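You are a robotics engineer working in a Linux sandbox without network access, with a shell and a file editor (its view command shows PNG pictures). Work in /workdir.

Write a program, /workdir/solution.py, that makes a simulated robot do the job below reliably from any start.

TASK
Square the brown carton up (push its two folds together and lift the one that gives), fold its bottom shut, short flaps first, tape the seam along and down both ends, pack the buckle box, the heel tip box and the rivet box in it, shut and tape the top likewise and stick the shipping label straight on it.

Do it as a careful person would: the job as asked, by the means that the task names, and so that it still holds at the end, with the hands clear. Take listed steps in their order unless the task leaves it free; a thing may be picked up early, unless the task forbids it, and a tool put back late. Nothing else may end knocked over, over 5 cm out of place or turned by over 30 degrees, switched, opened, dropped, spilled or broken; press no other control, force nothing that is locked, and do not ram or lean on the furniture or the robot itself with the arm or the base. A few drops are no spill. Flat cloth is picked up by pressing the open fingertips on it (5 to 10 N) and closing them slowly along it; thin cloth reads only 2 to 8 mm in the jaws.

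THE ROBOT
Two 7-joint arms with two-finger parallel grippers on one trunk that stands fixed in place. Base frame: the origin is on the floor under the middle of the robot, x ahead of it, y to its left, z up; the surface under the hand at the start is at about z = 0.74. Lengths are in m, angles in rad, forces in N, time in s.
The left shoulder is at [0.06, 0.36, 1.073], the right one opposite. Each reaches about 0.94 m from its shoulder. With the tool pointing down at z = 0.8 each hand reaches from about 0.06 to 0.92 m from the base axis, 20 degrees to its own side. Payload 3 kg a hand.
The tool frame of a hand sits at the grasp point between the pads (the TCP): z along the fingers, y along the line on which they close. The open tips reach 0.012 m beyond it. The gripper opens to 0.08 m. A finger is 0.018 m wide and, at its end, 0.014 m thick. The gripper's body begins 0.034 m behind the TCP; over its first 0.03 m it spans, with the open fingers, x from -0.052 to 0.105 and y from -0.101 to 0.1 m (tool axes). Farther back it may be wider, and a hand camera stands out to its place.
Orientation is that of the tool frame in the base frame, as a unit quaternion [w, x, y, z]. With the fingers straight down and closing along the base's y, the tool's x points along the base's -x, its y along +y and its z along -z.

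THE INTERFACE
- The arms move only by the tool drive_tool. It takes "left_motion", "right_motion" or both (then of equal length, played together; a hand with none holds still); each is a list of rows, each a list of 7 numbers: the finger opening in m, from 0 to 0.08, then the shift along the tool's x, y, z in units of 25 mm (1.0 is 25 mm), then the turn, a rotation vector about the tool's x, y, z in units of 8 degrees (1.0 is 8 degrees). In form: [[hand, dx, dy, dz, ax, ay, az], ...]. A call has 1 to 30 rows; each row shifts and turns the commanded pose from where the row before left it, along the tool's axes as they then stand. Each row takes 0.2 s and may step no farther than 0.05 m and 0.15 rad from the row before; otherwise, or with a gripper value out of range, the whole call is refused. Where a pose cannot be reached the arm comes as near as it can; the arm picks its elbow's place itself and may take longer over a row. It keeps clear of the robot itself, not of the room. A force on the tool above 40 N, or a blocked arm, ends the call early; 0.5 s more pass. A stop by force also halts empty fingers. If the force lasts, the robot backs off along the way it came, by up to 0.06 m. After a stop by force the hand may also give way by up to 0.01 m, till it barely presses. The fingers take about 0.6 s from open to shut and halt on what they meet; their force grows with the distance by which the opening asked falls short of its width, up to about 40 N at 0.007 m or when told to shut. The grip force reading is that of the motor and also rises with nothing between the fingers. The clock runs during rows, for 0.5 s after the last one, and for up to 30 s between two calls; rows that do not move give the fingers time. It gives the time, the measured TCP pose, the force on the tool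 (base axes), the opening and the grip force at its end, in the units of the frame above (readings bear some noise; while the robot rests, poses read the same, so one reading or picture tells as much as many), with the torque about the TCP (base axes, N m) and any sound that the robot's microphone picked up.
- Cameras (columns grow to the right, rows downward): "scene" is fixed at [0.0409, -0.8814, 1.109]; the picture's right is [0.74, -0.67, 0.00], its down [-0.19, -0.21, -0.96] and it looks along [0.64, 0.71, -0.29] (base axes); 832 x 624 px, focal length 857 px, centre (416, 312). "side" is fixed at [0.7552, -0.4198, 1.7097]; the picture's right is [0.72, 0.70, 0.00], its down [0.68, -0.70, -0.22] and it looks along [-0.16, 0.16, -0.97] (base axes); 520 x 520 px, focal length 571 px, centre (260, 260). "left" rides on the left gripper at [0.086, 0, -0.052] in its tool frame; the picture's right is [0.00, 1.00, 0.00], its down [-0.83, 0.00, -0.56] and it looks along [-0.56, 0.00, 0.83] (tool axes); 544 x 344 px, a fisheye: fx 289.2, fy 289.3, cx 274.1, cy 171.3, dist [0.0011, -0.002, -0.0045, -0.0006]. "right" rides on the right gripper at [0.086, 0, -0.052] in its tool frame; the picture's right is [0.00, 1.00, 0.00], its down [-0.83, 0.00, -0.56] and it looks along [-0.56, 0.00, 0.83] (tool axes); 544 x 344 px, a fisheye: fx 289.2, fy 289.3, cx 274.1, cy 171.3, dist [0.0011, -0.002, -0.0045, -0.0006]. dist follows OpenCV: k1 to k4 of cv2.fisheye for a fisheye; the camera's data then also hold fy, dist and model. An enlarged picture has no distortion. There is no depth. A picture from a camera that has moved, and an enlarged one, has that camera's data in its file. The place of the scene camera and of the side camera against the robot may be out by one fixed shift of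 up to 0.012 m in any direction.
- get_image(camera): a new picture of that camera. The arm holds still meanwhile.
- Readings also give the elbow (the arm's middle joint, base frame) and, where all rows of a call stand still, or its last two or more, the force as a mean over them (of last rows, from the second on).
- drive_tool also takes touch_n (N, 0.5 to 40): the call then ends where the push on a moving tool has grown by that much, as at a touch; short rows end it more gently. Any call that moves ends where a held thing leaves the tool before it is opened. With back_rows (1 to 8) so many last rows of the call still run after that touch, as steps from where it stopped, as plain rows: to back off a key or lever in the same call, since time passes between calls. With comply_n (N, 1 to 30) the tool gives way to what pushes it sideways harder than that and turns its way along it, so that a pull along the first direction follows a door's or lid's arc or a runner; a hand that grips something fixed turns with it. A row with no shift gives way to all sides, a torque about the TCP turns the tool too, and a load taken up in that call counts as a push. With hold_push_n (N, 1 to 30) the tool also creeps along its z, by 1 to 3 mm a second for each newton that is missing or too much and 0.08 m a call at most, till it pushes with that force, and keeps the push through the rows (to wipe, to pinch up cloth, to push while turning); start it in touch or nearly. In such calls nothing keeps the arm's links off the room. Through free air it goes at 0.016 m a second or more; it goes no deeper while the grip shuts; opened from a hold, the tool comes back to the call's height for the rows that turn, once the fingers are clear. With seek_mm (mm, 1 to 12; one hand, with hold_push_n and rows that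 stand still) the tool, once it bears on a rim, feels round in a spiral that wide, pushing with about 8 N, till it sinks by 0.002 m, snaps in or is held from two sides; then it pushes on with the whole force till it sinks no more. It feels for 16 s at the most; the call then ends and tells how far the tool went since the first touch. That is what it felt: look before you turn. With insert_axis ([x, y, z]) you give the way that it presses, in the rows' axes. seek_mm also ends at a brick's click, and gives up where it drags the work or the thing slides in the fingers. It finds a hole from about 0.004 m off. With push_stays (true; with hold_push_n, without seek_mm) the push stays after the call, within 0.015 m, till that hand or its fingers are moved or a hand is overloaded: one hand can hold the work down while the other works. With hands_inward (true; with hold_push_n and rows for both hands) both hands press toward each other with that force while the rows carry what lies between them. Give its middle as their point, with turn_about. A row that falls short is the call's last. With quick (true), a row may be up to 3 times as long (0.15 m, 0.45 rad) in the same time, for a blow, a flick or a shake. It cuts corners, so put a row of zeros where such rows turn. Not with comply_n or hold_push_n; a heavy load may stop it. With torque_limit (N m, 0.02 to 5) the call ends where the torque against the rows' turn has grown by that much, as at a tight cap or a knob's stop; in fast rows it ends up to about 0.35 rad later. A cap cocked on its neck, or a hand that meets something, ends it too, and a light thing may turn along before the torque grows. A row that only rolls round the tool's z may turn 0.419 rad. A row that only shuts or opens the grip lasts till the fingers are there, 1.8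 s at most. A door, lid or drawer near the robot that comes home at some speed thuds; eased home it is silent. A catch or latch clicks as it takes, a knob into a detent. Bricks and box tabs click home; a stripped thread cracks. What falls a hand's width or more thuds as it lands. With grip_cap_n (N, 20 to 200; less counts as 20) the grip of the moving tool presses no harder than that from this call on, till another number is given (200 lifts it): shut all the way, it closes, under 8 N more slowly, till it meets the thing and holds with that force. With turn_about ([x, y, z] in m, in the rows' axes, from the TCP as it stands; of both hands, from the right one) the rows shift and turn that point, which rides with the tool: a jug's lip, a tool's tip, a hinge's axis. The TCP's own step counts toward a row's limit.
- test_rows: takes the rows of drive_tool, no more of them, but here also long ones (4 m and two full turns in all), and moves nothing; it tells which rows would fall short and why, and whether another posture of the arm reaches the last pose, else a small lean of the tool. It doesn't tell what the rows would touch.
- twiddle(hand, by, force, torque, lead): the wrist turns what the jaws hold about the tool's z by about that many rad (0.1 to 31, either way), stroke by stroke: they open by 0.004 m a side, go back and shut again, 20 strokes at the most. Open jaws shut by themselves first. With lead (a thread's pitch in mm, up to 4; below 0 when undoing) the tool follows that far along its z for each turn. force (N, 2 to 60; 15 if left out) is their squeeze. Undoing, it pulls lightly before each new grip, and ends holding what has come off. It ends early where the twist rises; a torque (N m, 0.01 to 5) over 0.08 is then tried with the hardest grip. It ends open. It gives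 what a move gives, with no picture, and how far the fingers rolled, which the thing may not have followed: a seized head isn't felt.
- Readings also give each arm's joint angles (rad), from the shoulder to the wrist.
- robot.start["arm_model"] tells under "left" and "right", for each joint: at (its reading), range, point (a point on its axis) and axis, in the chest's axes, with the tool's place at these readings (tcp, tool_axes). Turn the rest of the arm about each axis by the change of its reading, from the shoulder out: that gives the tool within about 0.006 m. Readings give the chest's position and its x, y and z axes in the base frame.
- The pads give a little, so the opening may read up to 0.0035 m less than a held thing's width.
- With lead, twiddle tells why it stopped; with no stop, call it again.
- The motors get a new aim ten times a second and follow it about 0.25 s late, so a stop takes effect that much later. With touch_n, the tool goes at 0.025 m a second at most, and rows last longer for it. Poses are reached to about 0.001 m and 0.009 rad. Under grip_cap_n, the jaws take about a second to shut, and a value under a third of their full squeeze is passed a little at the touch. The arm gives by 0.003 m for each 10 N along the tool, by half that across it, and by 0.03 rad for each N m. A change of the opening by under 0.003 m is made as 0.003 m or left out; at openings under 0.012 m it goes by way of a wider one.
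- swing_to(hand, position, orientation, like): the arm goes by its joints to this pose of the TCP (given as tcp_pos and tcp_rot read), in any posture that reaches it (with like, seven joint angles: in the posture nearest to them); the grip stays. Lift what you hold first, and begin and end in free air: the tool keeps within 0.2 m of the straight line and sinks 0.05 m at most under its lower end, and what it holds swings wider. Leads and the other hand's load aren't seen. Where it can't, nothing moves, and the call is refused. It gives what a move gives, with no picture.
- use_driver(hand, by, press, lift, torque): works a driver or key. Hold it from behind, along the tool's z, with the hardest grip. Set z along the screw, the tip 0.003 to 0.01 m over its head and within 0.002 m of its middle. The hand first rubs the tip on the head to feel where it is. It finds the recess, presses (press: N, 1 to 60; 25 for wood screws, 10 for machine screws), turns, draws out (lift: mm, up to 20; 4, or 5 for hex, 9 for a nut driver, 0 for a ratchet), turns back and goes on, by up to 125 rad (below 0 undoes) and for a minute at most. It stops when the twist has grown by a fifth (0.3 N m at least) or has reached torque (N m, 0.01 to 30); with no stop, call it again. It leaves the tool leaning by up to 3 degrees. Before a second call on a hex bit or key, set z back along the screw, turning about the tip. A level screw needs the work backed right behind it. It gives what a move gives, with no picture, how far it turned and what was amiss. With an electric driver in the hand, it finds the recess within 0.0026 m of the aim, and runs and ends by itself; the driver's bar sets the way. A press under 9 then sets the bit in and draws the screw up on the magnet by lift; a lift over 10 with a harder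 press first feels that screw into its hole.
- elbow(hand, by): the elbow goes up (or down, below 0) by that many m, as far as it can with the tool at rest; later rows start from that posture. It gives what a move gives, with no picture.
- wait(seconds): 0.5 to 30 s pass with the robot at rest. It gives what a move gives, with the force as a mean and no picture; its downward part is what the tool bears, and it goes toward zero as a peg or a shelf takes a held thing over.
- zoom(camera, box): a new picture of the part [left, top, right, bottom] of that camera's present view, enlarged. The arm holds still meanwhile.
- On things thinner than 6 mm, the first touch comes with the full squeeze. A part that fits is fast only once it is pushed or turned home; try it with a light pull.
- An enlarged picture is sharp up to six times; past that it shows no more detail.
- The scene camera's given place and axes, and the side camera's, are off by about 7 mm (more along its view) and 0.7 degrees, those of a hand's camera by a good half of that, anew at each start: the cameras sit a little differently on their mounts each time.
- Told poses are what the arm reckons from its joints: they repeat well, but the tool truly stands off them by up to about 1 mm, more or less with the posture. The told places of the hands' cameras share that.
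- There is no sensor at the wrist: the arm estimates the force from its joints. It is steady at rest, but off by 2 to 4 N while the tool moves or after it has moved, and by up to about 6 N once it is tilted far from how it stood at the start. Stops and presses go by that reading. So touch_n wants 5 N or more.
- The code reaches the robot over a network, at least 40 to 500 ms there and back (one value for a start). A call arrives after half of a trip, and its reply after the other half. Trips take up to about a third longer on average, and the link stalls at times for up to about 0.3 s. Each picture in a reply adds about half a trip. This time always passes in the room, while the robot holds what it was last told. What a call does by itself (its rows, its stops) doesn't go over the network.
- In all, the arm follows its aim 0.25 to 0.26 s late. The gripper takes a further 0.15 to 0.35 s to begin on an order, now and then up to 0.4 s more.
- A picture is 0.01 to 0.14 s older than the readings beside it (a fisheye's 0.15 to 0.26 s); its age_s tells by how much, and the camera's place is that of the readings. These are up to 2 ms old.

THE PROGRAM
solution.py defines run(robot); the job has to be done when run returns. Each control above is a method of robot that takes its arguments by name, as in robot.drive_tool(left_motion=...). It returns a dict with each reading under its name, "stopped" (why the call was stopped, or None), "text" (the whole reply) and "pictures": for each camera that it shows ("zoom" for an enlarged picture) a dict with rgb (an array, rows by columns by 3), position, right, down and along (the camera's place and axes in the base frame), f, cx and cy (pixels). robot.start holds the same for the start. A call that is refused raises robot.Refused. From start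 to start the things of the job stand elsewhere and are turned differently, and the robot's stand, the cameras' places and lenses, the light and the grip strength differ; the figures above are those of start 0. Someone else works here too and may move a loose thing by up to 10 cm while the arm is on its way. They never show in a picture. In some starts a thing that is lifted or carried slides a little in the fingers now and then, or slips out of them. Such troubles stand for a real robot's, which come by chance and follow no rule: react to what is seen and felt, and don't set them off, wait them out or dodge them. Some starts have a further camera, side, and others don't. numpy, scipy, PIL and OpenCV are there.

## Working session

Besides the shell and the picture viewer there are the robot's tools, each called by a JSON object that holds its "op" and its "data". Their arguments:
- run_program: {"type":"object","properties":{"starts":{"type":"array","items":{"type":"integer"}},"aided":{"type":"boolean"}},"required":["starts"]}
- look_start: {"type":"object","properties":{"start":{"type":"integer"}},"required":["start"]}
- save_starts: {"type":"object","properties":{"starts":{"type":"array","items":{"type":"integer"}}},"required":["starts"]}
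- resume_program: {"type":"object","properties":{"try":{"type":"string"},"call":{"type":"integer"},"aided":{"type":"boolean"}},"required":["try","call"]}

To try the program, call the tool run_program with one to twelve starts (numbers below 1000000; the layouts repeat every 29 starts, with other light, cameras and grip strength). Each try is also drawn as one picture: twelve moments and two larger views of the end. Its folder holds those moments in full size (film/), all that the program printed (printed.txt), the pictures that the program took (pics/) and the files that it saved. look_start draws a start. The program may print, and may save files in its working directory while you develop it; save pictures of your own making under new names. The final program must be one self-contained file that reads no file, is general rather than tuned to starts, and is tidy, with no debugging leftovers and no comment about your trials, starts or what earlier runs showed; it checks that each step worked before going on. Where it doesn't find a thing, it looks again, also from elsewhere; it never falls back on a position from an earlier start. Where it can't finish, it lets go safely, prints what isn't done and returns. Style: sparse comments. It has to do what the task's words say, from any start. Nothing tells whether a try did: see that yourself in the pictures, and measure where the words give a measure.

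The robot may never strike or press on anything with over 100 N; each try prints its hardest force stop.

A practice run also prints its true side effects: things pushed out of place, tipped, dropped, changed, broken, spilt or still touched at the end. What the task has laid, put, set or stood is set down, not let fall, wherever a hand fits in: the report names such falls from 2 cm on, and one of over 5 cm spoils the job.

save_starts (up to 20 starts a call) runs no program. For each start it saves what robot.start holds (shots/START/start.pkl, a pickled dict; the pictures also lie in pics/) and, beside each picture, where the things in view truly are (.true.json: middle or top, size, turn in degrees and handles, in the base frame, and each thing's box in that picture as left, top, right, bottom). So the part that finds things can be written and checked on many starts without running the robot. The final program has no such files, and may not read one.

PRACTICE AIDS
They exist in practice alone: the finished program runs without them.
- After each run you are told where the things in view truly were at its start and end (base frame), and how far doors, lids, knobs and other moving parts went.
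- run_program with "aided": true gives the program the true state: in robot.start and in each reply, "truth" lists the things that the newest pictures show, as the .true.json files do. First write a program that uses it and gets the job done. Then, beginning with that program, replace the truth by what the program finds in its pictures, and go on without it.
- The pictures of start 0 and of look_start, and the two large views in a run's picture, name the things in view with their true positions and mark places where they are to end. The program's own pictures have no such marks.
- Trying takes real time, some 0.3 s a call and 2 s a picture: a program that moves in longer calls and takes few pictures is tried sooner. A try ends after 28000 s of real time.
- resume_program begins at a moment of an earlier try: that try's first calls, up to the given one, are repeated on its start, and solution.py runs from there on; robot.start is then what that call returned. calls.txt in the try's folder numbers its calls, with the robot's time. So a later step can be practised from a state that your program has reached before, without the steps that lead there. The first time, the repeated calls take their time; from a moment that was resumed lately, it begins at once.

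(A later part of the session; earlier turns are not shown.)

```bash
cd /workdir; cat src/d_poses.py src/e_job.py
```

```text
# ---------------------------------------------------------------- hand poses at the carton

class Carton:
    """Where the standing carton is: its middle, the directions along and across it, and its flaps' angles."""

    def __init__(self, values, level):
        self.middle = at(values, level)
        self.yaw = values[2]
        self.along, self.across = heading(self.yaw), heading(self.yaw + 90)
        self.long_flaps, self.short_flaps = values[4::2], values[5::2]

    def point(self, along=0.0, across=0.0, up=0.0):
        return self.middle + self.along * along + self.across * across + Z * up

    def hinge(self, kind, out):
        return self.middle + out * ((SHORT if kind == 'long' else LONG) + BOARD / 2) + Z * HINGE[kind]


def edge_on(point, out, lean, w, camera=1, step=0.048):
    """Both fingertips' edges at a point of a face that looks outward; the camera outward, or inward."""
    R = tool(-Z * cos(lean) - out * sin(lean), out * camera)
    return Pose(point - R @ vec(-0.009 * camera, 0, TIP), R, w, step)


def flap_axes(out, angle):
    return Z * cos(angle) - out * sin(angle), out * cos(angle) + Z * sin(angle)


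def on_short_flap(box, out, angle, gap=0.0):
    """Shut fingers bearing on the outer face of a short flap that is folded in by an angle."""
    flap, face = flap_axes(out, angle)
    lean = np.interp(angle, [100, 150], [45, 30])
    fingers = -Z * cos(lean) - out * sin(lean)
    R = tool(fingers, box.across)
    side = R[:, 1] * np.sign(R[:, 1] @ out)
    bulge = max(-(fingers * TIP + side * 0.014) @ face, -(fingers * TIP - side * 0.014) @ face,
                -(side * 0.026 - fingers * 0.022) @ face)
    radius = np.interp(angle, [60, 100], [0.055, 0.04])
    return Pose(box.hinge('short', out) + flap * radius + face * (0.002 + bulge + gap) + box.across * 0.025, R, 0.0)


def on_long_flap(box, out, angle, gap=0.0):
    flap, face = flap_axes(out, angle)
    pose = edge_on(box.hinge('long', out) + flap * 0.062 + face * (0.002 + gap), out, 45, 0.04)
    return pose._replace(p=pose.p + face * 0.018 * max(0, -pose.R[:, 0] @ face))


def on_both_long_flaps(box, angle, press=0.0):
    """A fingertip on each long flap, near the robot's end of the seam."""
    opening = np.clip(2 * (SHORT + BOARD / 2 - 0.06 * sin(angle)), 0, 0.08)
    return Pose(box.point(-0.06, 0, HINGE['long'] + 0.06 * cos(angle) + 0.002 + TIP - press), tool(-Z, -box.along), opening)


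def carried(hold, point, to, turn, step=0.03):
    """The pose that takes a point held from a pose to another place, turned."""
    return Pose(to + turn @ (hold.p - point), turn @ hold.R, None, step, hold.R.T @ (point - hold.p))


def on_long_wall(box, hand, point, roll, gap, step=0.048):
    """A level hand with both fingertips on a long wall, across from a point within the carton."""
    out = box.across * SIDE[hand]
    return Pose(point + out * (SHORT + BOARD + TIP + gap), rot(box.across, roll) @ tool(-out, Z), 0.04, step)


def gun_grip(place):
    return Pose(at(place, GUN_LEVEL) + rot(Z, place[2]) @ GRIP, rot(Z, place[2]) @ DOWN, 0.06)


def roller_on(box, point, tilt, normal=Z, force=0.0, step=0.005):
    """The gun with its handle tilted up from the seam and its roller pushed on a point, allowing for its give."""
    nose = box.along * cos(tilt) - Z * sin(tilt)
    axes = np.column_stack([nose, np.cross(nose, box.across), -box.across])
    arm = axes @ (ROLLER - GRIP)
    give = 0.00185 * normal - 0.0015 * unit(arm) * (unit(arm) @ normal)
    return Pose(point + normal * ROLLER_RADIUS - give * force - arm, axes @ DOWN, None, step, DOWN @ (ROLLER - GRIP))


def label_grip(tip, ahead, pitch, w=None, step=0.048):
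    R = tool(ahead * cos(pitch) - Z * sin(pitch), np.cross(Z, ahead))
    return Pose(tip - R[:, 2] * TIP, R, w, step)


# ---------------------------------------------------------------- the job

class Job:
    def __init__(self, robot):
        self.robot = robot
        self.arms = Arms(robot)
        self.eyes = {hand: Eye() for hand in SIDE}
        self.level, self.lower, self.flaps = ON_FLAPS, 0, (0, 0)
        self.has_gun = False
        self.lifted_from = {}

    # ---- looking

    def view(self, hand, held=()):
        picture = self.robot.get_image(camera=hand)['pictures'][hand]
        return View(picture, self.eyes[hand], self.arms.width(hand), held)

    def look(self, **poses):
        with suppress(Short):
            self.arms.move(**{hand: [pose._replace(w=0.08), Pose(), Pose()] for hand, pose in poses.items()})
        self.arms.realign(poses, 0.0025, 0.02)
        return [self.view(hand) for hand in poses]

    def look_from_sides(self, target, azimuth=70, distance=0.35, pitch=50, hands=SIDE):
        self.rise(max(0.96, target[2] + 0.16), *hands)
        return self.look(**{h: kept_aside(h, view_of(h, target, distance, -SIDE[h] * azimuth, pitch), target[1])
                            for h in hands})

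    def rise(self, height, *hands):
        low = [h for h in hands or SIDE if self.arms.aim[h].p[2] < height - 0.01]
        if low:
            self.arms.move(**{h: Pose(at(self.arms.aim[h].p, height)) for h in low})

    def parked(self, hand, aside=0.33):
        return Pose(vec(0.47, max(self.place[1], -0.25) + aside * SIDE[hand], 1.08), rot(Z, -45 * SIDE[hand]) @ DOWN)

    def survey(self):
        """Finds the table's edge and the things on it."""
        places = {'left': 0.1, 'right': -0.42}
        views = self.look(**{h: view_pose(vec(0.38, y, 1.2), 0, 70) for h, y in places.items()})
        self.edge = self.table_edge(views)
        for ahead, aside in ((0.07, 0), (0.11, 0.08), (0.03, -0.08)):
            views += self.look(**{h: view_pose(vec(self.edge + ahead, y + aside, 1.2), 0, 58) for h, y in places.items()})
            middle = vec(self.edge + 0.2, -0.25, 0)
            guess = search(views, flat, tan, middle, 0.24, range(-180, 0, 10), 0.02)
            lying = calibrate(views, flat, brown, guess)
            tray = locate(views[::2], slab(TRAY, TABLE), tray_colour, middle + 0.35 * Y, 0.24, range(0, 180, 10))
            feeder = locate(views[::2], slab(FEEDER, TABLE), slate, tray.values + 0.17 * X, 0.22, range(-45, 45, 10))
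            tape_gun = locate(views[1::2], gun, red, middle - 0.35 * Y, 0.24, range(-180, 180, 10))
            if min(lying.match, tray.match, feeder.match, tape_gun.match) > 0.35:
                break
        else:
            raise Trouble('not all things of the job were found')
        self.place, self.tray, self.feeder, self.gun = lying.values, tray.values, feeder.values, tape_gun.values
        self.fixtures = np.vstack([rim(self.tray, np.array(TRAY) / 2), rim(self.feeder, (0.075, 0.06), (-0.015, 0))])

    @staticmethod
    def table_edge(views):
        xs = np.arange(0.2, 0.6, 0.002)
        found = []
        for view in views:
            for y in view.place()[0][1] + np.arange(-0.2, 0.2, 0.01):
                uv = view.pixels(np.column_stack([xs, xs * 0 + y, xs * 0 + TABLE]))
                lit = (sample(view.light, uv) > -0.45) & view.shows(uv)
                lit = np.convolve(lit, np.ones(5), 'same') > 4.5
                if lit.any():
                    found.append(xs[np.argmax(lit) - 2])
        return np.median(found)

    def spot(self, deep, wide, overhang=0.0, least=0.525):
        """The place best reached by both arms that has this much free room to the front and to the sides."""
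        place = vec(max(0.525, least, self.edge + deep - overhang), -0.17, 0)
        while room(self.fixtures, place, (deep, wide)) < 0:
            place[1] -= 0.005
        return place

    def level_reach(self):
        """How far ahead the carton must be for the level left hand to get behind it clear of the right shoulder."""
        return 0.405 + np.sqrt(max(0.205 ** 2 - (self.spot(0.13, 0.125)[1] - SHOULDER['right'][1]) ** 2, 0))

    def taping_spot(self):
        """Far enough from the right shoulder for the gun to go down the near end, yet clear of what stands behind."""
        tightest = SHOULDER['right'] + vec(0.236, 0.207, 0)
        place = self.spot(0.2, 0.095, 0.085)
        while span(place, tightest) < 0.274:
            place += X * 0.002 if place[0] < self.edge + 0.25 else -Y * 0.002
        while room(self.fixtures, place, (0.2, 0.095)) < 0:
            place[1] -= 0.005
        return place

    # ---- taking and leaving things

    def find(self, name, hand, near, shape, colour, yaws):
        """Seeks a loose thing with one hand's camera, from several sides if need be."""
        self.rise(0.98, hand)
        for azimuth, distance, reach in ((0, 0.33, 0.16), (-40, 0.38, 0.22), (40, 0.38, 0.22), (0, 0.48, 0.36)):
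            azimuth += bearing(at(near, 0) - SHOULDER[hand]) / 2
            views = self.look(**{hand: view_of(hand, at(near, TABLE + 0.03), distance, azimuth, 62)})
            found = locate(views, shape, colour, near, reach, yaws)
            if found.match > (0.8 if name in BOXES else 0.55):
                return found.values
        raise Trouble(f'the {name} was not found')

    def pick(self, name, hand, near, shape, colour, yaws, grip_of, force, width):
        """Looks at a thing from just above till it is seen to lie there, then grips it and lifts it a little."""
        arms = self.arms
        place = self.find(name, hand, near, shape, colour, yaws)
        for _ in range(6):
            grip = grip_of(place)
            found = fit(self.look(**{hand: grip._replace(p=grip.p + Z * 0.13)}), shape, colour, place, (0.02, 0.02, 10), WIDE)
            if found.match < 0.55:
                place = self.find(name, hand, place, shape, colour, yaws)
                continue
            place, grip = found.values, grip_of(found.values)
            arms.one(hand, grip._replace(p=grip.p + Z * 0.03))
            if not arms.one(hand, grip._replace(step=0.005), touch_n=9) and abs(arms.pinch(hand, force) - width) < 0.005:
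                self.lifted_from.setdefault(name, place)
                with suppress(Slipped):
                    arms.one(hand, Pose(grip.p + Z * 0.03, step=0.008))
                    return place
            arms.one(hand, Pose(w=0.08))
            self.rise(0.9, hand)
        raise Trouble(f'the {name} could not be gripped')

    def take_gun(self):
        self.gun = self.pick('tape gun', 'right', self.gun, gun, red, range(-180, 180, 10), gun_grip, 200, 0.022)
        self.has_gun = True

    def put_gun(self, place, height):
        arms = self.arms
        grip = gun_grip(place)._replace(w=None)
        arms.one('right', grip._replace(p=grip.p + Z * height, step=0.03), Pose(grip.p + Z * 0.02, step=0.025))
        arms.one('right', grip._replace(step=0.004), touch_n=12)
        arms.one('right', Pose(w=0.06))
        self.gun, self.has_gun = place, False
        self.rise(0.98, 'right')


    def return_gun(self):
        """Sees to it that the gun lies where it was first taken from."""
        home = self.lifted_from.get('tape gun')
        for _ in range(0 if home is None else 4):
            self.gun = self.find('tape gun', 'right', self.gun, gun, red, range(-180, 180, 10))
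            if span(self.gun, home) < 0.025 and abs(wrap(self.gun[2] - home[2])) < 15:
                return
            self.attempt(self.take_gun)
            self.let_go()
        if home is not None:
            raise Trouble('the tape gun is not back in its place')

    def attempt(self, step, *arguments):
        """Runs a step whose outcome is looked at next; if it goes wrong, the hands let go first."""
        try:
            step(*arguments)
        except Trouble as trouble:
            print('Trying again:', trouble)
            self.let_go()

    def let_go(self):
        """Sets down whatever is held, opens the fingers and lifts the hands clear."""
        arms = self.arms
        if self.has_gun and arms.width('right') < 0.01:
            self.gun, self.has_gun = at(arms.aim['right'].p, self.gun[2]), False
        if self.has_gun:
            arms.one('right', arms.shifted('right', Z * 0.1, step=0.015))
        free = ['left'] if self.has_gun else SIDE
        arms.move(**{hand: Pose(w=min(arms.width(hand) + 0.02, 0.08)) for hand in free})
        with suppress(Short):
            arms.move(**{hand: arms.shifted(hand, arms.aim[hand].R[:, 2] * -0.03, step=0.01) for hand in free})
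        self.rise(1.05, *free)
        if self.has_gun:
            arms.one('left', self.parked('left'))
            self.put_gun(self.lifted_from['tape gun'], 0.2)
```

```bash
cd /workdir; cat src/f_square.py
```

```text
    # ---- squaring up

    def find_tube(self, expected):
        """Finds the carton while it lies, flat or opened, with its yaw such that it opens by its right fold."""
        for azimuth, distance, turn in ((55, 0.4, 40), (25, 0.45, 90), (85, 0.42, 90)):
            views = self.look_from_sides(at(self.place, TABLE + 0.03), azimuth, distance, 55)
            fits = []
            for opening in sorted((2, 30, 60, 90), key=lambda angle: abs(angle - expected)):
                guess = search(views, tube, brown, vec(*self.place, opening), 0.14,
                               self.place[2] + np.arange(-turn, turn + 1, 10), 0.02)
                fits.append(fit(views, tube, brown, guess, (0.05, 0.05, 20, 1 if opening == 2 else 20), WIDE))
                if fits[-1].match > 0.8:
                    break
            best = max(fits, key=lambda f: f.match)
            if best.match > 0.5:
                self.place = best.values[:3].copy()
                if best.values[3] < 12:
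                    self.place[2] = max(self.place[2] + vec(0, 180), key=lambda yaw: self.slits(views, yaw))
                self.place[2] = wrap(self.place[2] + 90) - 90
                return best.values[3]
        raise Trouble('the carton was not found')

    def slits(self, views, yaw):
        """How dark it is where the slits between the flat's upper flaps would be at a yaw."""
        across = np.concatenate([np.linspace(0.06, 0.11, 8), -np.linspace(0.06, 0.11, 8)])
        grid = np.array([[[u, v, 0] for u in np.linspace(-0.04, -0.02, 21)] for v in across])
        points = at(self.place, TABLE + 0.0125) + grid @ rot(Z, yaw).T
        lights = [sample(view.light, view.pixels(points)) for view in views]
        return sum(np.median(np.median(light, axis=1) - light.min(1)) for light in lights)

    def drag_flat(self, goal):
        """Slides the flat to a place under the right fingertips, clear of the other things. Circling eases its turn."""
        start = self.place
        turn = np.clip(goal[2] - start[2], -100, 100)
        goal = vec(*goal[:2], start[2] + turn)
        things = np.vstack([self.fixtures, gun_rim(self.gun)])
        line = np.arange(-0.04, 0.041, 0.005)
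        nudges = sorted((vec(x, y, 0) for x in line for y in line), key=np.linalg.norm)
        height = TABLE + 0.008 + TIP
        first = rot(Z, -turn / 2) @ DOWN
        way = []
        for k, f in enumerate(np.linspace(0, 1, 13 + int(abs(turn) / 2))[1:]):
            sway = min(0.009, abs(turn) / 2000, (1 - f) * 0.1)
            place = start + (goal - start) * vec(min(1, 2 * f), min(1, 2 * f), f)
            place += max(nudges, key=lambda nudge: min(room(things, place + nudge, FLAT), 0.011 + sway))
            way.append(Pose(at(place, height) + heading(60 * k) * sway, rot(Z, turn * f) @ first, step=0.016))
        self.arms.move(left=self.parked('left'), right=Pose(at(start, 0.95), first, 0.08))
        self.arms.one('right', Pose(at(start, height + 0.02)), Pose(at(start, height), step=0.006))
        self.arms.one('right', *way, Pose(way[-1].p + Z * 0.02, step=0.01))
        self.place = goal

    def lay_flat_ready(self):
        """Brings the flat to where both folds can be reached, moving the gun aside if it is in the way."""
        goal = self.spot(FLAT[1] + 0.012, FLAT[0] + 0.047, 0.02, self.level_reach() - 0.01) - 90 * Z
        aside = self.gun.copy()
        while room(gun_rim(aside), goal, FLAT + (0.09, -0.01)) < 0:
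            aside[1] -= 0.01
        if span(aside, self.gun) > 0:
            self.take_gun()
            self.put_gun(aside - Y * 0.01, 0.03)
            self.find_tube(0)
        for _ in range(6):
            if span(self.place, goal) < 0.012 and abs(self.place[2] - goal[2]) < 4:
                return
            self.drag_flat(goal)
            self.find_tube(0)
        raise Trouble('the flat carton would not slide into place')

    def calibrate_eyes(self):
        for _ in range(3):
            target = at(self.place, TABLE)
            views = [view for azimuth in (25, 115, 70) for view in self.look_from_sides(target, azimuth, 0.36, 56)]
            found = calibrate(views, flat, brown, self.place)
            if found.match > 0.8:
                self.place = found.values
                return
            self.find_tube(0)
        raise Trouble('the views of the carton do not agree')

    def open_tube(self, start):
        """Pushes the two folds together and lifts the right one; the base slides away from the things on the left."""
        arms, right = self.arms, heading(self.place[2])
        left_fold = at(self.place, TABLE) - right * (LONG + SHORT * cos(start))

        def folds(angle, push, lift=0.0, step=0.005):
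            base = left_fold + right * 1.6 * SHORT * (cos(start) - cos(angle))
            lean = np.clip(angle - 45, 5, 33)
            upper = base + right * 2 * (LONG + SHORT * cos(angle)) + Z * (BOARD + 2 * SHORT * sin(angle) + lift)
            return {'left': edge_on(base + right * push + Z * (0.0014 + 0.018 * sin(lean)), -right, lean, 0.04, 1, step),
                    'right': edge_on(upper - right * push, right, 15, 0.04, -1, step)}

        apart = folds(start, -0.008, -0.002)
        arms.both(lambda h: [apart[h]._replace(p=apart[h].p + Z * up, step=step)
                             for up, step in ((0.2, 0.048), (0.02, 0.048), (0, 0.006), (0, 0.006))])
        sag = {hand: arms.lag(hand)[2] * Z for hand in SIDE}

        def follow(pairs):
            arms.both(lambda h: [pair[h]._replace(p=pair[h].p + sag[h]) for pair in pairs])

        if start < 12:
            follow([folds(start, push, lift, 0.002) for push, lift in ((-0.004, -0.0015), (0.009, -0.001), (0.012, 0.002), (0.013, 0.01))]
                   + [folds(12, 0.01), folds(20, 0.007)])
            if (arms.force('right') - arms.force('left')) @ right / 2 < 5:
                raise Trouble('the folds were missed')
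        else:
            follow([folds(start, 0.003, -0.002, 0.003)])
        follow([folds(angle, np.interp(angle, (30, 60), (0.005, 0.003)), np.interp(angle, (65, 80), (0, -0.005)))
                for angle in steps(max(start, 20), max(start, 79) + 1, 10)])
        arms.bear(16, right=-Z)
        self.place[:2] = (left_fold + right * (1.6 * SHORT * (cos(start) - cos(80)) + LONG + 0.002))[:2]
        self.overfold()

    def overfold(self):
        """Leans the opened carton well past square, so that it springs back to square."""
        arms, right = self.arms, heading(self.place[2])
        base = at(self.place, TABLE + BOARD) + right * LONG

        def at_fold(angle, press):
            return edge_on(base + (2 * SHORT - press) * (right * cos(angle) + Z * sin(angle)), right, 15, 0.04, -1, 0.008)

        press = (at_fold(80, 0).p - arms.aim['right'].p)[2]
        arms.move(left=[arms.shifted('left', Z * 0.01 - right * 0.012, step=0.005), arms.shifted('left', Z * 0.2 - right * 0.1)],
                  right=[at_fold(84, press), at_fold(90, press)])
        arms.one('right', *(at_fold(a, np.interp(a, (100, 130), (press, 0.001))) for a in steps(90, 133, 7)))
        arms.wait(8)
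        arms.one('right', *(at_fold(a, -0.004) for a in (120, 105, 90, 75)))
        arms.one('right', arms.shifted('right', Z * 0.05 + right * 0.03))

    def release_folds(self):
        """Lets the carton spring back before the hands rise, or they would carry it along."""
        arms, right = self.arms, heading(self.place[2])
        arms.move(left=arms.shifted('left', Z * 0.002 - right * 0.003), right=arms.shifted('right', right * 0.06 + Z * 0.01, step=0.006))
        arms.one('right', arms.shifted('right', right * 0.03 + Z * 0.1))
        self.let_go()

    def square_up(self):
        opening = self.find_tube(0)
        calibrated = False
        for _ in range(5):
            if opening > 80:
                return
            if opening < 12:
                self.lay_flat_ready()
                if not calibrated:
                    self.calibrate_eyes()
                    calibrated = True
            try:
                self.open_tube(2 if opening < 12 else opening)
            except Trouble as trouble:
                print('Trying again:', trouble)
                self.release_folds()
            opening = self.find_tube(90)
        raise Trouble('the carton would not open')

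    # ---- turning the carton

    def push_tube(self, by):
        arms, right = self.arms, heading(self.place[2])
        wall = at(self.place, TABLE + 0.13) + right * (LONG + BOARD)
        arms.move(left=self.parked('left'), right=edge_on(wall + right * 0.025 + Z * 0.1, right, 10, 0.06))
        arms.one('right', edge_on(wall + right * 0.025, right, 10, 0.06), edge_on(wall - right * by, right, 10, 0.06, step=0.012))
        arms.one('right', arms.shifted('right', right * 0.02))
        self.place[:2] -= right[:2] * by

    def upend(self, hold, middle, turns, goal):
        """Pinches a flap of the lying carton with the left hand, lifts it, turns it and stands it at a goal."""
        arms, back = self.arms, hold.R[:, 2] * -0.04
        arms.move(left=Pose(hold.p + back + Y * 0.15 + Z * 0.13, tool(-back, Z), 0.04), right=self.parked('right', 0.4))
        arms.one('left', hold._replace(p=hold.p + back + Z * 0.09), Pose(hold.p + back), hold._replace(step=0.012))
        if arms.pinch('left', 30) < 0.001:
            raise Trouble('the flap was missed')
        high = max(goal[2] + 0.09, 0.93)
        arms.one('left', carried(hold, middle, at(middle, high), np.eye(3), 0.015),
                 *(carried(hold, middle, at(goal, high), turn) for turn in turns),
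                 carried(hold, middle, goal + Z * 0.012, turns[-1], 0.02))
        self.place = vec(*goal[:2], 90)
        arms.one('left', carried(hold, middle, goal - Z * 0.002, turns[-1], 0.004), touch_n=8)
        arms.one('left', Pose(w=0.03))

    def lift_tube(self):
        """Lifts the opened carton by the upper flap of its bottom and stands it on the other end."""
        goal = at(self.spot(0.09, 0.125), ON_FLAPS)
        opening = self.find_tube(90)
        if self.place[1] < goal[1] - 0.05:
            self.push_tube(goal[1] - 0.02 - self.place[1])
            opening = self.find_tube(90)
        right, ahead = heading(self.place[2]), heading(self.place[2] + 90)
        middle = at(self.place, TABLE + BOARD + SHORT * sin(opening))
        hold = Pose(middle - ahead * 0.1 + right * SHORT * cos(opening) + Z * (SHORT * sin(opening) + BOARD / 2),
                    tool(ahead, right), 0.04)
        upright = tool(-Z, Y) @ hold.R.T
        self.upend(hold, middle, [rot(Z, -90) @ upright, upright], goal)

    def stand_up(self):
        for _ in range(4):
            lying = self.place
            self.attempt(self.lift_tube)
            if self.posture(lying=(tube, [*lying, 90]), upright=(standing(ON_FLAPS), [*self.place, 90, 0, 0, 0, 0])) == 'upright':
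                return
            self.square_up()
        raise Trouble('the carton could not be stood up')

    def posture(self, **postures):
        """Tells which of several postures, each a shape and its likely values, the carton has come to rest in."""
        for azimuth, distance in ((70, 0.4), (35, 0.44), (100, 0.42)):
            views = self.look_from_sides(at(self.place, TABLE + 0.12), azimuth, distance)
            fits = {}
            for name, (shape, guess) in postures.items():
                guess = search(views, shape, brown, vec(*guess), 0.16, guess[2] + np.arange(-50, 51, 10), 0.02)
                fits[name] = fit(views, shape, brown, guess, (0.05, 0.05, 20, 8, 8, 8, 8, 8)[:len(guess)], WIDE)
            name = max(fits, key=lambda name: fits[name].match)
            if fits[name].match > 0.6:
                self.place = fits[name].values[:3]
                return name
        raise Trouble('the carton lies in a way that it cannot be taken from')

    def tip_onto_end(self, box):
        """Clamps the carton between both hands and stands it on its far short wall, its open top to the robot."""
        arms = self.arms
        start = box.point(-0.065, 0, 0.02)
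        goal = at(self.spot(0.13, 0.1, 0.04, self.level_reach()), ON_END + 0.065) + box.along * 0.02

        def follow(*clamps):
            arms.both(lambda hand: [on_long_wall(box, hand, *clamp) for clamp in clamps])

        follow((start + Z * 0.14, -45, 0.06), (start + Z * 0.05, -45, 0.025), (start, -45, 0.025), (start, -45, -0.002, 0.005))
        arms.bear(9, **{hand: -box.across * side for hand, side in SIDE.items()})
        gap = (arms.aim['left'].p - arms.aim['right'].p) @ box.across / 2 - (SHORT + BOARD + TIP)
        rolling = [(at(start + (goal - start) * f, 0.96 + 0.02 * f), 90 * f - 45, gap, 0.01) for f in np.linspace(0, 1, 5)]
        follow((start + Z * 0.02, -45, gap, 0.006), *rolling, (goal + Z * 0.012, 45, gap, 0.015), (goal, 45, gap, 0.004),
               (goal, 45, 0.025, 0.006), (goal + Z * 0.1, 45, 0.06), *((goal + Z * 0.12, roll, 0.06) for roll in steps(45, -45, 25)))
        self.place = vec(*(goal - box.along * 0.02)[:2], box.yaw)

    def stand_upright(self):
        middle, ahead = at(self.place, ON_END), heading(self.place[2])
        hold = Pose(middle - ahead * 0.096 + Z * (LONG + BOARD / 2), tool(ahead, np.cross(Z, ahead)), 0.04)
        self.upend(hold, middle, [DOWN @ hold.R.T], at(self.spot(0.13, 0.195, 0.04), ON_BOTTOM))

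    def turn_over(self):
        posture = 'bottom_up'
        for _ in range(8):
            if posture == 'bottom_up':
                self.attempt(self.tip_onto_end, self.find_carton())
            else:
                self.attempt(self.stand_upright)
            x, y = self.place[:2]
            posture = self.posture(bottom_up=(standing(ON_FLAPS), [x, y, 0, 90, 90, 90, 90, 90]), on_end=(on_end, [x, y, 0]),
                                   upright=(standing(ON_BOTTOM, 90), [x, y, 90, 90, 0, 0, 0, 0]))
            if posture == 'upright':
                self.level, self.lower, self.flaps = ON_BOTTOM, 90, (0, 0)
                return
        raise Trouble('the carton could not be turned over')
```

```bash
cd /workdir; cat src/g_shut.py src/h_pack.py
```

```text
    # ---- folding

    def fit_carton(self, views):
        """Fits the standing carton, first as it should be, then anywhere near and with its flaps at other stages."""
        shape = standing(self.level, self.lower)
        spread = (0.05, 0.05, 20, 2, 10, 10, 10, 10)
        fits = [fit(views, shape, brown, vec(*self.place, 90, *self.flaps * 2), spread, WIDE)]
        for flaps in (self.flaps, (0, 0), (0, 65), (40, 85), (90, 90)):
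            if max(f.match for f in fits) > 0.75:
                break
            guess = search(views, shape, brown, vec(*self.place, 90, *flaps * 2), 0.14, np.arange(-45, 135, 10), 0.02)
            fits.append(fit(views, shape, brown, guess, spread, WIDE))
        return max(fits, key=lambda f: f.match)

    def find_carton(self, hands=SIDE):
        for azimuth, distance in ((70, 0.36), (35, 0.42), (100, 0.4)):
            self.views = self.look_from_sides(at(self.place, self.level + 0.02), azimuth, distance, hands=hands)
            found = self.fit_carton(self.views)
            if found.match > 0.6:
                self.place = found.values[:3]
                return Carton(found.values, self.level)
        raise Trouble('the carton was not found')

    def turn_carton(self, box, goal):
        """Slides the carton to a place and turns it on the way, by one of its long flaps."""
        arms = self.arms
        out, angle = -box.across, box.long_flaps[0]
        hold = Pose(box.hinge('long', out) + Z * 0.053 - out * 0.03 * sin(angle), tool(-Z, -box.along), 0.03 + 0.05 * abs(sin(angle)))
        arms.move(left=self.parked('left'), right=hold._replace(p=hold.p + Z * 0.09))
        arms.one('right', hold._replace(step=0.02))
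        if arms.pinch('right', 200) < 0.001:
            raise Trouble('the flap was missed')
        turn = goal[2] - box.yaw
        way = [(box.middle, 0), (goal, turn)]
        if abs(turn) > 30:
            roomy = self.spot(0.14, 0.14, 0.03)
            way[1:1] = [(roomy, turn * 0.3), (roomy, turn * 0.7)]
        arms.one('right', *(carried(hold, box.middle, at(place, self.level + 0.002), rot(Z, by), 0.007) for place, by in way))
        arms.one('right', Pose(w=0.03))
        self.place = goal

    def fold_short_flaps(self, box):
        """Both hands fold the short flaps well past level, so that they spring back less."""
        arms = self.arms
        outs = {hand: box.along * side for hand, side in SIDE.items()}

        def way(hand, angles):
            return [on_short_flap(box, outs[hand], angle) for angle in angles]

        def near(hand):
            pose = on_short_flap(box, outs[hand], 0, 0.04)
            return [pose._replace(p=pose.p + Z * 0.08), on_short_flap(box, outs[hand], 0, 0.015)]

        arms.both(near)
        arms.both(lambda hand: way(hand, steps(-10, 115, 4.3)))
        self.flaps = (0, 65)
        arms.wait(8)
        arms.both(lambda hand: way(hand, steps(115, 50, 6)))
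        arms.both(lambda hand: arms.shifted(hand, Z * 0.08 + outs[hand] * 0.1))

    def fold_long_flaps(self, box):
        """The right hand keeps the short flaps down till the left has the first long flap over them."""
        arms = self.arms
        along, across = box.along, box.across
        hinge = box.hinge('long', across)
        hold = Pose(hinge + Z * 0.055 - along * 0.097, tool(along, Z), 0.03)
        press = Pose(box.point(0, -0.04, HINGE['short'] + 0.011), tool(-Z, -across), 0.08)

        def rolled(angle):
            return carried(hold, hinge, hinge, rot(along, angle), 0.004)

        arms.move(left=[hold._replace(p=hold.p - along * 0.04 + across * 0.05 + Z * 0.12), Pose(hold.p - along * 0.04)],
                  right=press._replace(p=press.p + Z * 0.13))
        arms.one('right', Pose(press.p + Z * 0.045), press._replace(step=0.006))
        arms.one('left', hold._replace(step=0.01))
        if arms.pinch('left', 40) < 0.001:
            raise Trouble('the flap was missed')
        arms.one('left', rolled(40))
        arms.one('right', Pose(press.p + Z * 0.04, step=0.01), Pose(press.p + Z * 0.13))
        arms.one('left', rolled(68))
        near = on_long_flap(box, -across, 0, 0.04)
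        arms.one('right', near._replace(p=near.p + Z * 0.08), on_long_flap(box, -across, 0, 0.015),
                 *(on_long_flap(box, -across, angle) for angle in steps(-10, 90, 3)))
        self.flaps = (40, 85)
        arms.wait(3)
        arms.one('right', *(on_long_flap(box, -across, angle) for angle in steps(90, 40, 5)))
        arms.one('right', arms.shifted('right', Z * 0.1 - across * 0.15))
        arms.one('left', rolled(40), Pose(w=0.025), Pose(), Pose())
        arms.one('left', arms.shifted('left', flap_axes(across, 40)[0] * 0.04 - along * 0.01, step=0.01))
        arms.one('left', arms.shifted('left', Z * 0.1))

    def fold_flaps(self):
        """Does whatever the carton still needs till its long flaps lean over the short ones."""
        for _ in range(10):
            box = self.find_carton()
            if min(box.long_flaps) > 28:
                return box
            if min(box.short_flaps) > 45:
                step, goal = self.fold_long_flaps, self.taping_spot()
                ready = span(self.place, goal) < 0.01
            else:
                step, goal = self.fold_short_flaps, self.spot(0.09, 0.125) + 90 * Z
                ready = span(self.place, goal) < 0.1
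            if ready and abs(box.yaw - goal[2]) < 8:
                self.attempt(step, box)
            else:
                self.attempt(self.turn_carton, box, goal)
        raise Trouble('the flaps would not fold')

    # ---- taping

    def hold_shut(self, box):
        arms = self.arms
        first = on_both_long_flaps(box, 30)
        arms.move(left=first._replace(p=first.p + Z * 0.1), right=self.parked('right'))
        arms.one('left', first._replace(p=first.p + Z * 0.02), *(on_both_long_flaps(box, a) for a in steps(30, 90, 5)),
                 on_both_long_flaps(box, 90, 0.006)._replace(step=0.003))
        arms.bear(12, left=-Z)

    def roller(self):
        p, R = self.arms.pose('right')
        return p + R @ DOWN @ (ROLLER - GRIP)

    def roll_onto_wall(self, box, point, tilt, normal):
        """Feels for an end wall with the roller, by the wrist's torque or the jaws' give, and returns where it is."""
        arms = self.arms
        free, width = arms.torque('right'), arms.width('right')
        lever = np.cross(self.roller() - arms.pose('right')[0], normal)
        for depth in np.arange(-0.001, 0.02, 0.002):
            arms.one('right', roller_on(box, point - normal * depth, tilt, normal, 2, 0.004), Pose(), Pose(), Pose())
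            push = (arms.torque('right') - free) @ lever / (lever @ lever)
            if push > 2.5 or arms.width('right') > width + 0.0004:
                return point - normal * (depth - 0.0015 * (max(push, 2.5) - 2))
        raise Trouble('the roller did not meet the carton')

    def straighten_gun(self, box):
        """Hangs the gun nose down and pushes it against the carton's side, which undoes any droop in the jaws."""
        side = box.point(0.075, TABLE - GUN_LEVEL - SHORT - BOARD, 0.03)
        self.arms.one('right', Pose(at(self.arms.aim['right'].p, 0.96), step=0.02), *(
            roller_on(box, side - box.across * gap + Z * up, 92, box.along, step=step) for gap, up, step in
            ((0.11, 0.07, 0.03), (0.1, 0, 0.03), (0.01, 0, 0.015), (-0.003, 0, 0.004), (-0.003, 0, 0.004), (0.01, 0.07, 0.02))))

    def cut_tape(self, box, end):
        for tilt in (56, 59, 62, 65, 68):
            self.arms.one('right', roller_on(box, end, tilt, -box.along, 3.5, 0.003), Pose())
            if self.arms.heard('snap'):
                break
        return tilt

    def tape_seam(self, box):
        """Rolls the tape up the far end, along the seam and down the near end, and tips the gun to cut it."""
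        arms, along, across = self.arms, box.along, box.across
        top = HINGE['long'] + BOARD / 2
        far = box.point(LONG + BOARD, 0, top)
        clear = far + along * 0.012 - Z * TAB
        self.straighten_gun(box)
        arms.one('right', *(roller_on(box, point, 92, along, step=step) for point, step in (
            (clear + along * 0.004 + Z * 0.09, 0.03), (clear + along * 0.004, 0.03), (clear, 0.004))), Pose(), Pose(), Pose())
        sag = clear + along * ROLLER_RADIUS - self.roller()
        far = self.roll_onto_wall(box, far + sag - Z * TAB, 92, along) + Z * TAB
        arms.one('right', *(roller_on(box, far, 92, along * cos(a) + Z * sin(a), force)
                            for a, force in ((0, ROLLER_PUSH), (30, ROLLER_PUSH), (60, 6), (90, 9))),
                 roller_on(box, far - along * 0.02, 96, Z, 10))
        far[2] = (self.roller() + sag)[2] - ROLLER_RADIUS
        near = far - along * 2 * (LONG + BOARD)
        arms.one('right', roller_on(box, far - along * 0.065, 100, Z, 8))
        arms.one('left', arms.shifted('left', Z * 0.03, step=0.01), arms.shifted('left', Z * 0.08 + across * 0.2))
        arms.one('right', roller_on(box, near + along * 0.09, 75, Z, 8), roller_on(box, near + along * 0.022, 42, Z, 6.5))
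        press = Pose(box.point(0.055, 0.05, top + 0.011), tool(-Z * cos(20) - across * sin(20), across), 0.05)
        arms.one('left', press._replace(p=press.p + Z * 0.05 + across * 0.12), Pose(press.p + Z * 0.02), press._replace(step=0.005))
        arms.bear(12, left=-Z)
        arms.one('right', roller_on(box, near, 42, Z, 6.5), roller_on(box, near, 42, unit(Z - along), 1),
                 roller_on(box, near - along * 0.003, 42, -along), roller_on(box, near - along * 0.003 - Z * 0.007, 42, -along),
                 Pose(), Pose(), Pose())
        near = self.roll_onto_wall(box, near - Z * 0.007, 42, -along) + Z * 0.007
        end = near - Z * TAB
        arms.one('right', roller_on(box, near - Z * 0.007, 42, -along, ROLLER_PUSH), roller_on(box, end, 42, -along, ROLLER_PUSH))
        self.flaps = (90, 90)
        tilt = self.cut_tape(box, end)
        arms.one('right', roller_on(box, end - along * 0.022, tilt, -along, step=0.008),
                 roller_on(box, end - along * 0.022 + Z * 0.015 - across * 0.15, tilt, -along, step=0.02))
        arms.one('left', arms.shifted('left', Z * 0.03, step=0.01), arms.shifted('left', Z * 0.11 + across * 0.12))
        arms.one('right', roller_on(box, far - along * 0.16 + Z * 0.02 - across * 0.25, 62, step=0.025))

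    def tape_once(self, box):
        self.hold_shut(box)
        self.take_gun()
        self.arms.bear(12, left=-Z)
        self.tape_seam(box)
        self.put_gun(self.lifted_from['tape gun'], 0.2)

    def is_taped(self, box):
        """Whether tape, told from the card beside it by its tint, runs along the seam and down both ends."""
        top = HINGE['long'] + BOARD / 2
        near, far = (box.point(end * (LONG + BOARD), 0, top) for end in (-1, 1))
        views = self.look(left=view_of('left', near, 0.34, box.yaw - 58, 48), right=view_of('right', far, 0.36, box.yaw + 120, 48))

        def taped(view, point, run):
            def tint(aside):
                patch = [point + box.across * (aside + u) + run * v for u in (-0.003, 0, 0.003) for v in (-0.003, 0, 0.003)]
                return vec(view.mean(view.warm, patch), view.mean(view.sunny, patch))
            return min(np.abs(tint(0.011 * side) - tint(0.045 * side)).sum() for side in (-1, 1)) > 0.04

        seam = [any(taped(view, box.point(u, 0, top), box.along) for view in views) for u in np.linspace(-0.09, 0.09, 10)]
        tabs = [np.mean([taped(view, end - Z * down, Z) for down in (0.014, 0.022, 0.03, 0.038)]) > 0.7
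                for view, end in zip(views, (near, far))]
        return all(seam + tabs)

    def tape_shut(self):
        for done in range(4):
            box = self.fold_flaps()
            if min(box.long_flaps) > 72 and self.is_taped(box):
                return
            if done < 3:
                self.attempt(self.tape_once, box)
        raise Trouble('the tape would not stick')

    # ---- packing

    def box_shape(self, size):
        def shape(values):
            on_tray = room(np.array([values[:2]]), self.tray, np.array(TRAY[:2]) / 2) < 0
            return slab(size, TABLE + TRAY[2] * on_tray)(values)
        return shape

    def box_grip(self, hand, size, place):
        """Grips a box across its top, the camera on the side that suits the wrist, leaning clear of the feeder."""
        middle = bearing(at(place, 0) - SHOULDER[hand]) - 20 * SIDE[hand]
        R = rot(Z, middle + wrap(place[2] - middle, 180)) @ DOWN
        p = at(place, self.box_shape(size)(place)[0][:, 2].max() - 0.003)
        if room(rim(self.feeder, (0.075, 0.06), (-0.015, 0)), vec(*place[:2], place[2]), (0.021, 0.102)) < 0.012:
            toward = R[:, 1] * np.sign(R[:, 1] @ (at(self.feeder, 0) - p))
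            R, p = rot(np.cross(toward, Z), 7) @ R, at(p, max(p[2], LABEL_LEVEL - 0.035))
        return Pose(p, R, min(size[1] + 0.03, 0.08))

    def release_pose(self, hand, box, offset):
        """As low in the carton as the hand goes between the flaps, leaning toward the shoulder where reach asks it."""
        for lean in range(0, 31, 3):
            R = rot(box.across, lean * SIDE[hand]) @ tool(-Z, box.across)
            pose = Pose(box.point(offset, 0, HINGE['long'] + FLAP - 0.029 + 0.075 * sin(lean)), R)
            if stretch(hand, pose._replace(p=pose.p + Z * 0.09)) < REACH:
                break
        return pose

    def put_in(self, name, offset):
        arms, size = self.arms, BOXES[name]
        hand, idle = ('left', 'right') if self.place[1] > -0.25 else ('right', 'left')
        self.rise(1.0)
        arms.one(idle, self.parked(idle, 0.4 if idle == 'right' else 0.7))
        self.pick(name, hand, self.tray, self.box_shape(size), box_colour(name), range(0, 180, 10),
                  lambda place: self.box_grip(hand, size, place), 20, size[1])
        arms.one(hand, Pose(at(arms.aim[hand].p, 0.99), step=0.03))
        for _ in range(3):
            low = self.release_pose(hand, Carton(vec(*self.place, 90, 0, 0, 0, 0), self.level), offset)
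            arms.one(hand, low._replace(p=low.p + Z * 0.1, step=0.03), Pose())
            found = self.fit_carton([self.view(hand, [block(Z * size[2] / 2, np.array(size) / 2 + 0.008)])])
            if found.match < 0.6 or span(found.values, self.place) < 0.005:
                break
            self.place = found.values[:3]
        arms.one(hand, low._replace(step=0.015))
        arms.one(hand, Pose(w=arms.width(hand) + 0.008))
        arms.one(hand, Pose(low.p + Z * 0.1))

    def filled(self):
        """The share of the carton's floor that is covered by boxes."""
        box = self.find_carton()
        self.arms.one('left', self.parked('left'))
        view, = self.look(right=view_of('right', box.point(), 0.3, box.yaw - 90, 85))
        floor = [box.point(u, v, -0.01) for u in np.linspace(-0.1, 0.1, 60) for v in np.linspace(-0.07, 0.07, 40)]
        return view.mean(goods(view), floor)

    def pack(self):
        share = self.filled()
        for name, offset in zip(BOXES, (0.0, 0.056, -0.056)):
            enough = share + 0.035
            for _ in range(4):
                self.attempt(self.put_in, name, offset)
                share = self.filled()
                if share > enough:
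                    break
            else:
                raise Trouble(f'the {name} could not be packed')

    # ---- labelling

    def find_label(self):
        shape = slab(LABEL, LABEL_LEVEL)
        near = self.feeder - heading(self.feeder[2]) * 0.038
        self.rise(0.98, 'left')
        for azimuth, distance in ((0, 0.22), (-25, 0.26), (25, 0.26)):
            views = self.look(left=view_of('left', at(near, LABEL_LEVEL), distance, near[2] + azimuth, 50))
            found = locate(views, shape, paper, near, 0.04, near[2] + np.arange(-15, 16, 5), 0.005)
            if found.match > 0.5:
                return found.values
        return None

    def take_label(self, place):
        arms, ahead = self.arms, heading(place[2])
        tip = at(place, LABEL_LEVEL) - ahead * (LABEL[0] / 2 - 0.01)
        arms.one('left', label_grip(tip - ahead * 0.04 + Z * 0.1, ahead, 40, 0.03), label_grip(tip - ahead * 0.04, ahead, 40),
                 label_grip(tip, ahead, 40, step=0.008))
        arms.pinch('left', 20)
        arms.one('left', label_grip(tip - ahead * 0.01 + Z * 0.02, ahead, 40, step=0.005),
                 label_grip(tip - ahead * 0.05 + Z * 0.15, ahead, 40, step=0.015))

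    def lay_label(self, box):
        """Sets the label's free end on the left long flap, lowers the rest along it and presses it down."""
        arms, along = self.arms, box.along
        end = box.point(LABEL[0] / 2, 0.039, HINGE['long'] + BOARD / 2)

        def held(angle, up=0.0, step=0.004):
            tip = end + (LABEL[0] - 0.011) * (Z * sin(angle) - along * cos(angle)) + Z * up
            return label_grip(tip, along, np.interp(angle, (10, 46), (52, 40)), step=step)

        arms.one('left', held(46, 0.06, 0.025), held(46, 0.006, 0.01), held(46, -0.001, 0.002), *map(held, steps(46, 10, 3)))
        arms.one('left', Pose(w=0.012))
        arms.one('left', arms.shifted('left', Z * 0.012 - along * 0.025, step=0.004), arms.shifted('left', Z * 0.07 - along * 0.05))
        middle = end - along * LABEL[0] / 2
        R = tool(-Z * cos(15) - box.across * sin(15), box.across)
        for opening in (0.025, 0.06):
            arms.one('left', Pose(middle + Z * 0.04, R, opening), Pose(middle + Z * 0.0125, step=0.006))
            arms.bear(9, left=-Z)
            arms.one('left', Pose(middle + Z * 0.04, step=0.01))

    def stick_label(self):
        self.arms.one('right', self.parked('right'))
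        for _ in range(4):
            place = self.find_label()
            if place is None:
                break
            self.attempt(self.move_label, place)
            box = self.find_carton()
            found = locate(self.views, slab(LABEL, box.point(up=HINGE['long'] + BOARD / 2)[2]), bare,
                           box.point(0, 0.039), 0.04, box.yaw + np.arange(-20, 21, 5), 0.005)
            if found.match > 0.6:
                if abs(found.values[2] - box.yaw) > 6:
                    raise Trouble('the label sits askew')
                return
        raise Trouble('the label is neither on the carton nor in its feeder')

    def move_label(self, place):
        self.take_label(place)
        self.lay_label(self.find_carton(['right']))

    # ---- going through it

    def stages(self):
        return [('finding the things', self.survey), ('squaring the carton up', self.square_up),
                ('standing it bottom up', self.stand_up), ('folding the bottom', self.fold_flaps),
                ('taping the bottom', self.tape_shut), ('turning it over', self.turn_over), ('packing', self.pack),
                ('folding the top', self.fold_flaps), ('taping the top', self.tape_shut), ('labelling', self.stick_label),
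                ('putting the tape gun back', self.return_gun)]


def run(robot):
    job = Job(robot)
    stages = job.stages()
    try:
        while stages:
            stages[0][1]()
            stages.pop(0)
    except (Trouble, robot.Refused) as trouble:
        print(f'Stopped: {trouble}. Not done:', ', '.join(name for name, _ in stages))
        for ending in (job.let_go, job.return_gun):
            with suppress(Trouble, robot.Refused):
                ending()
```

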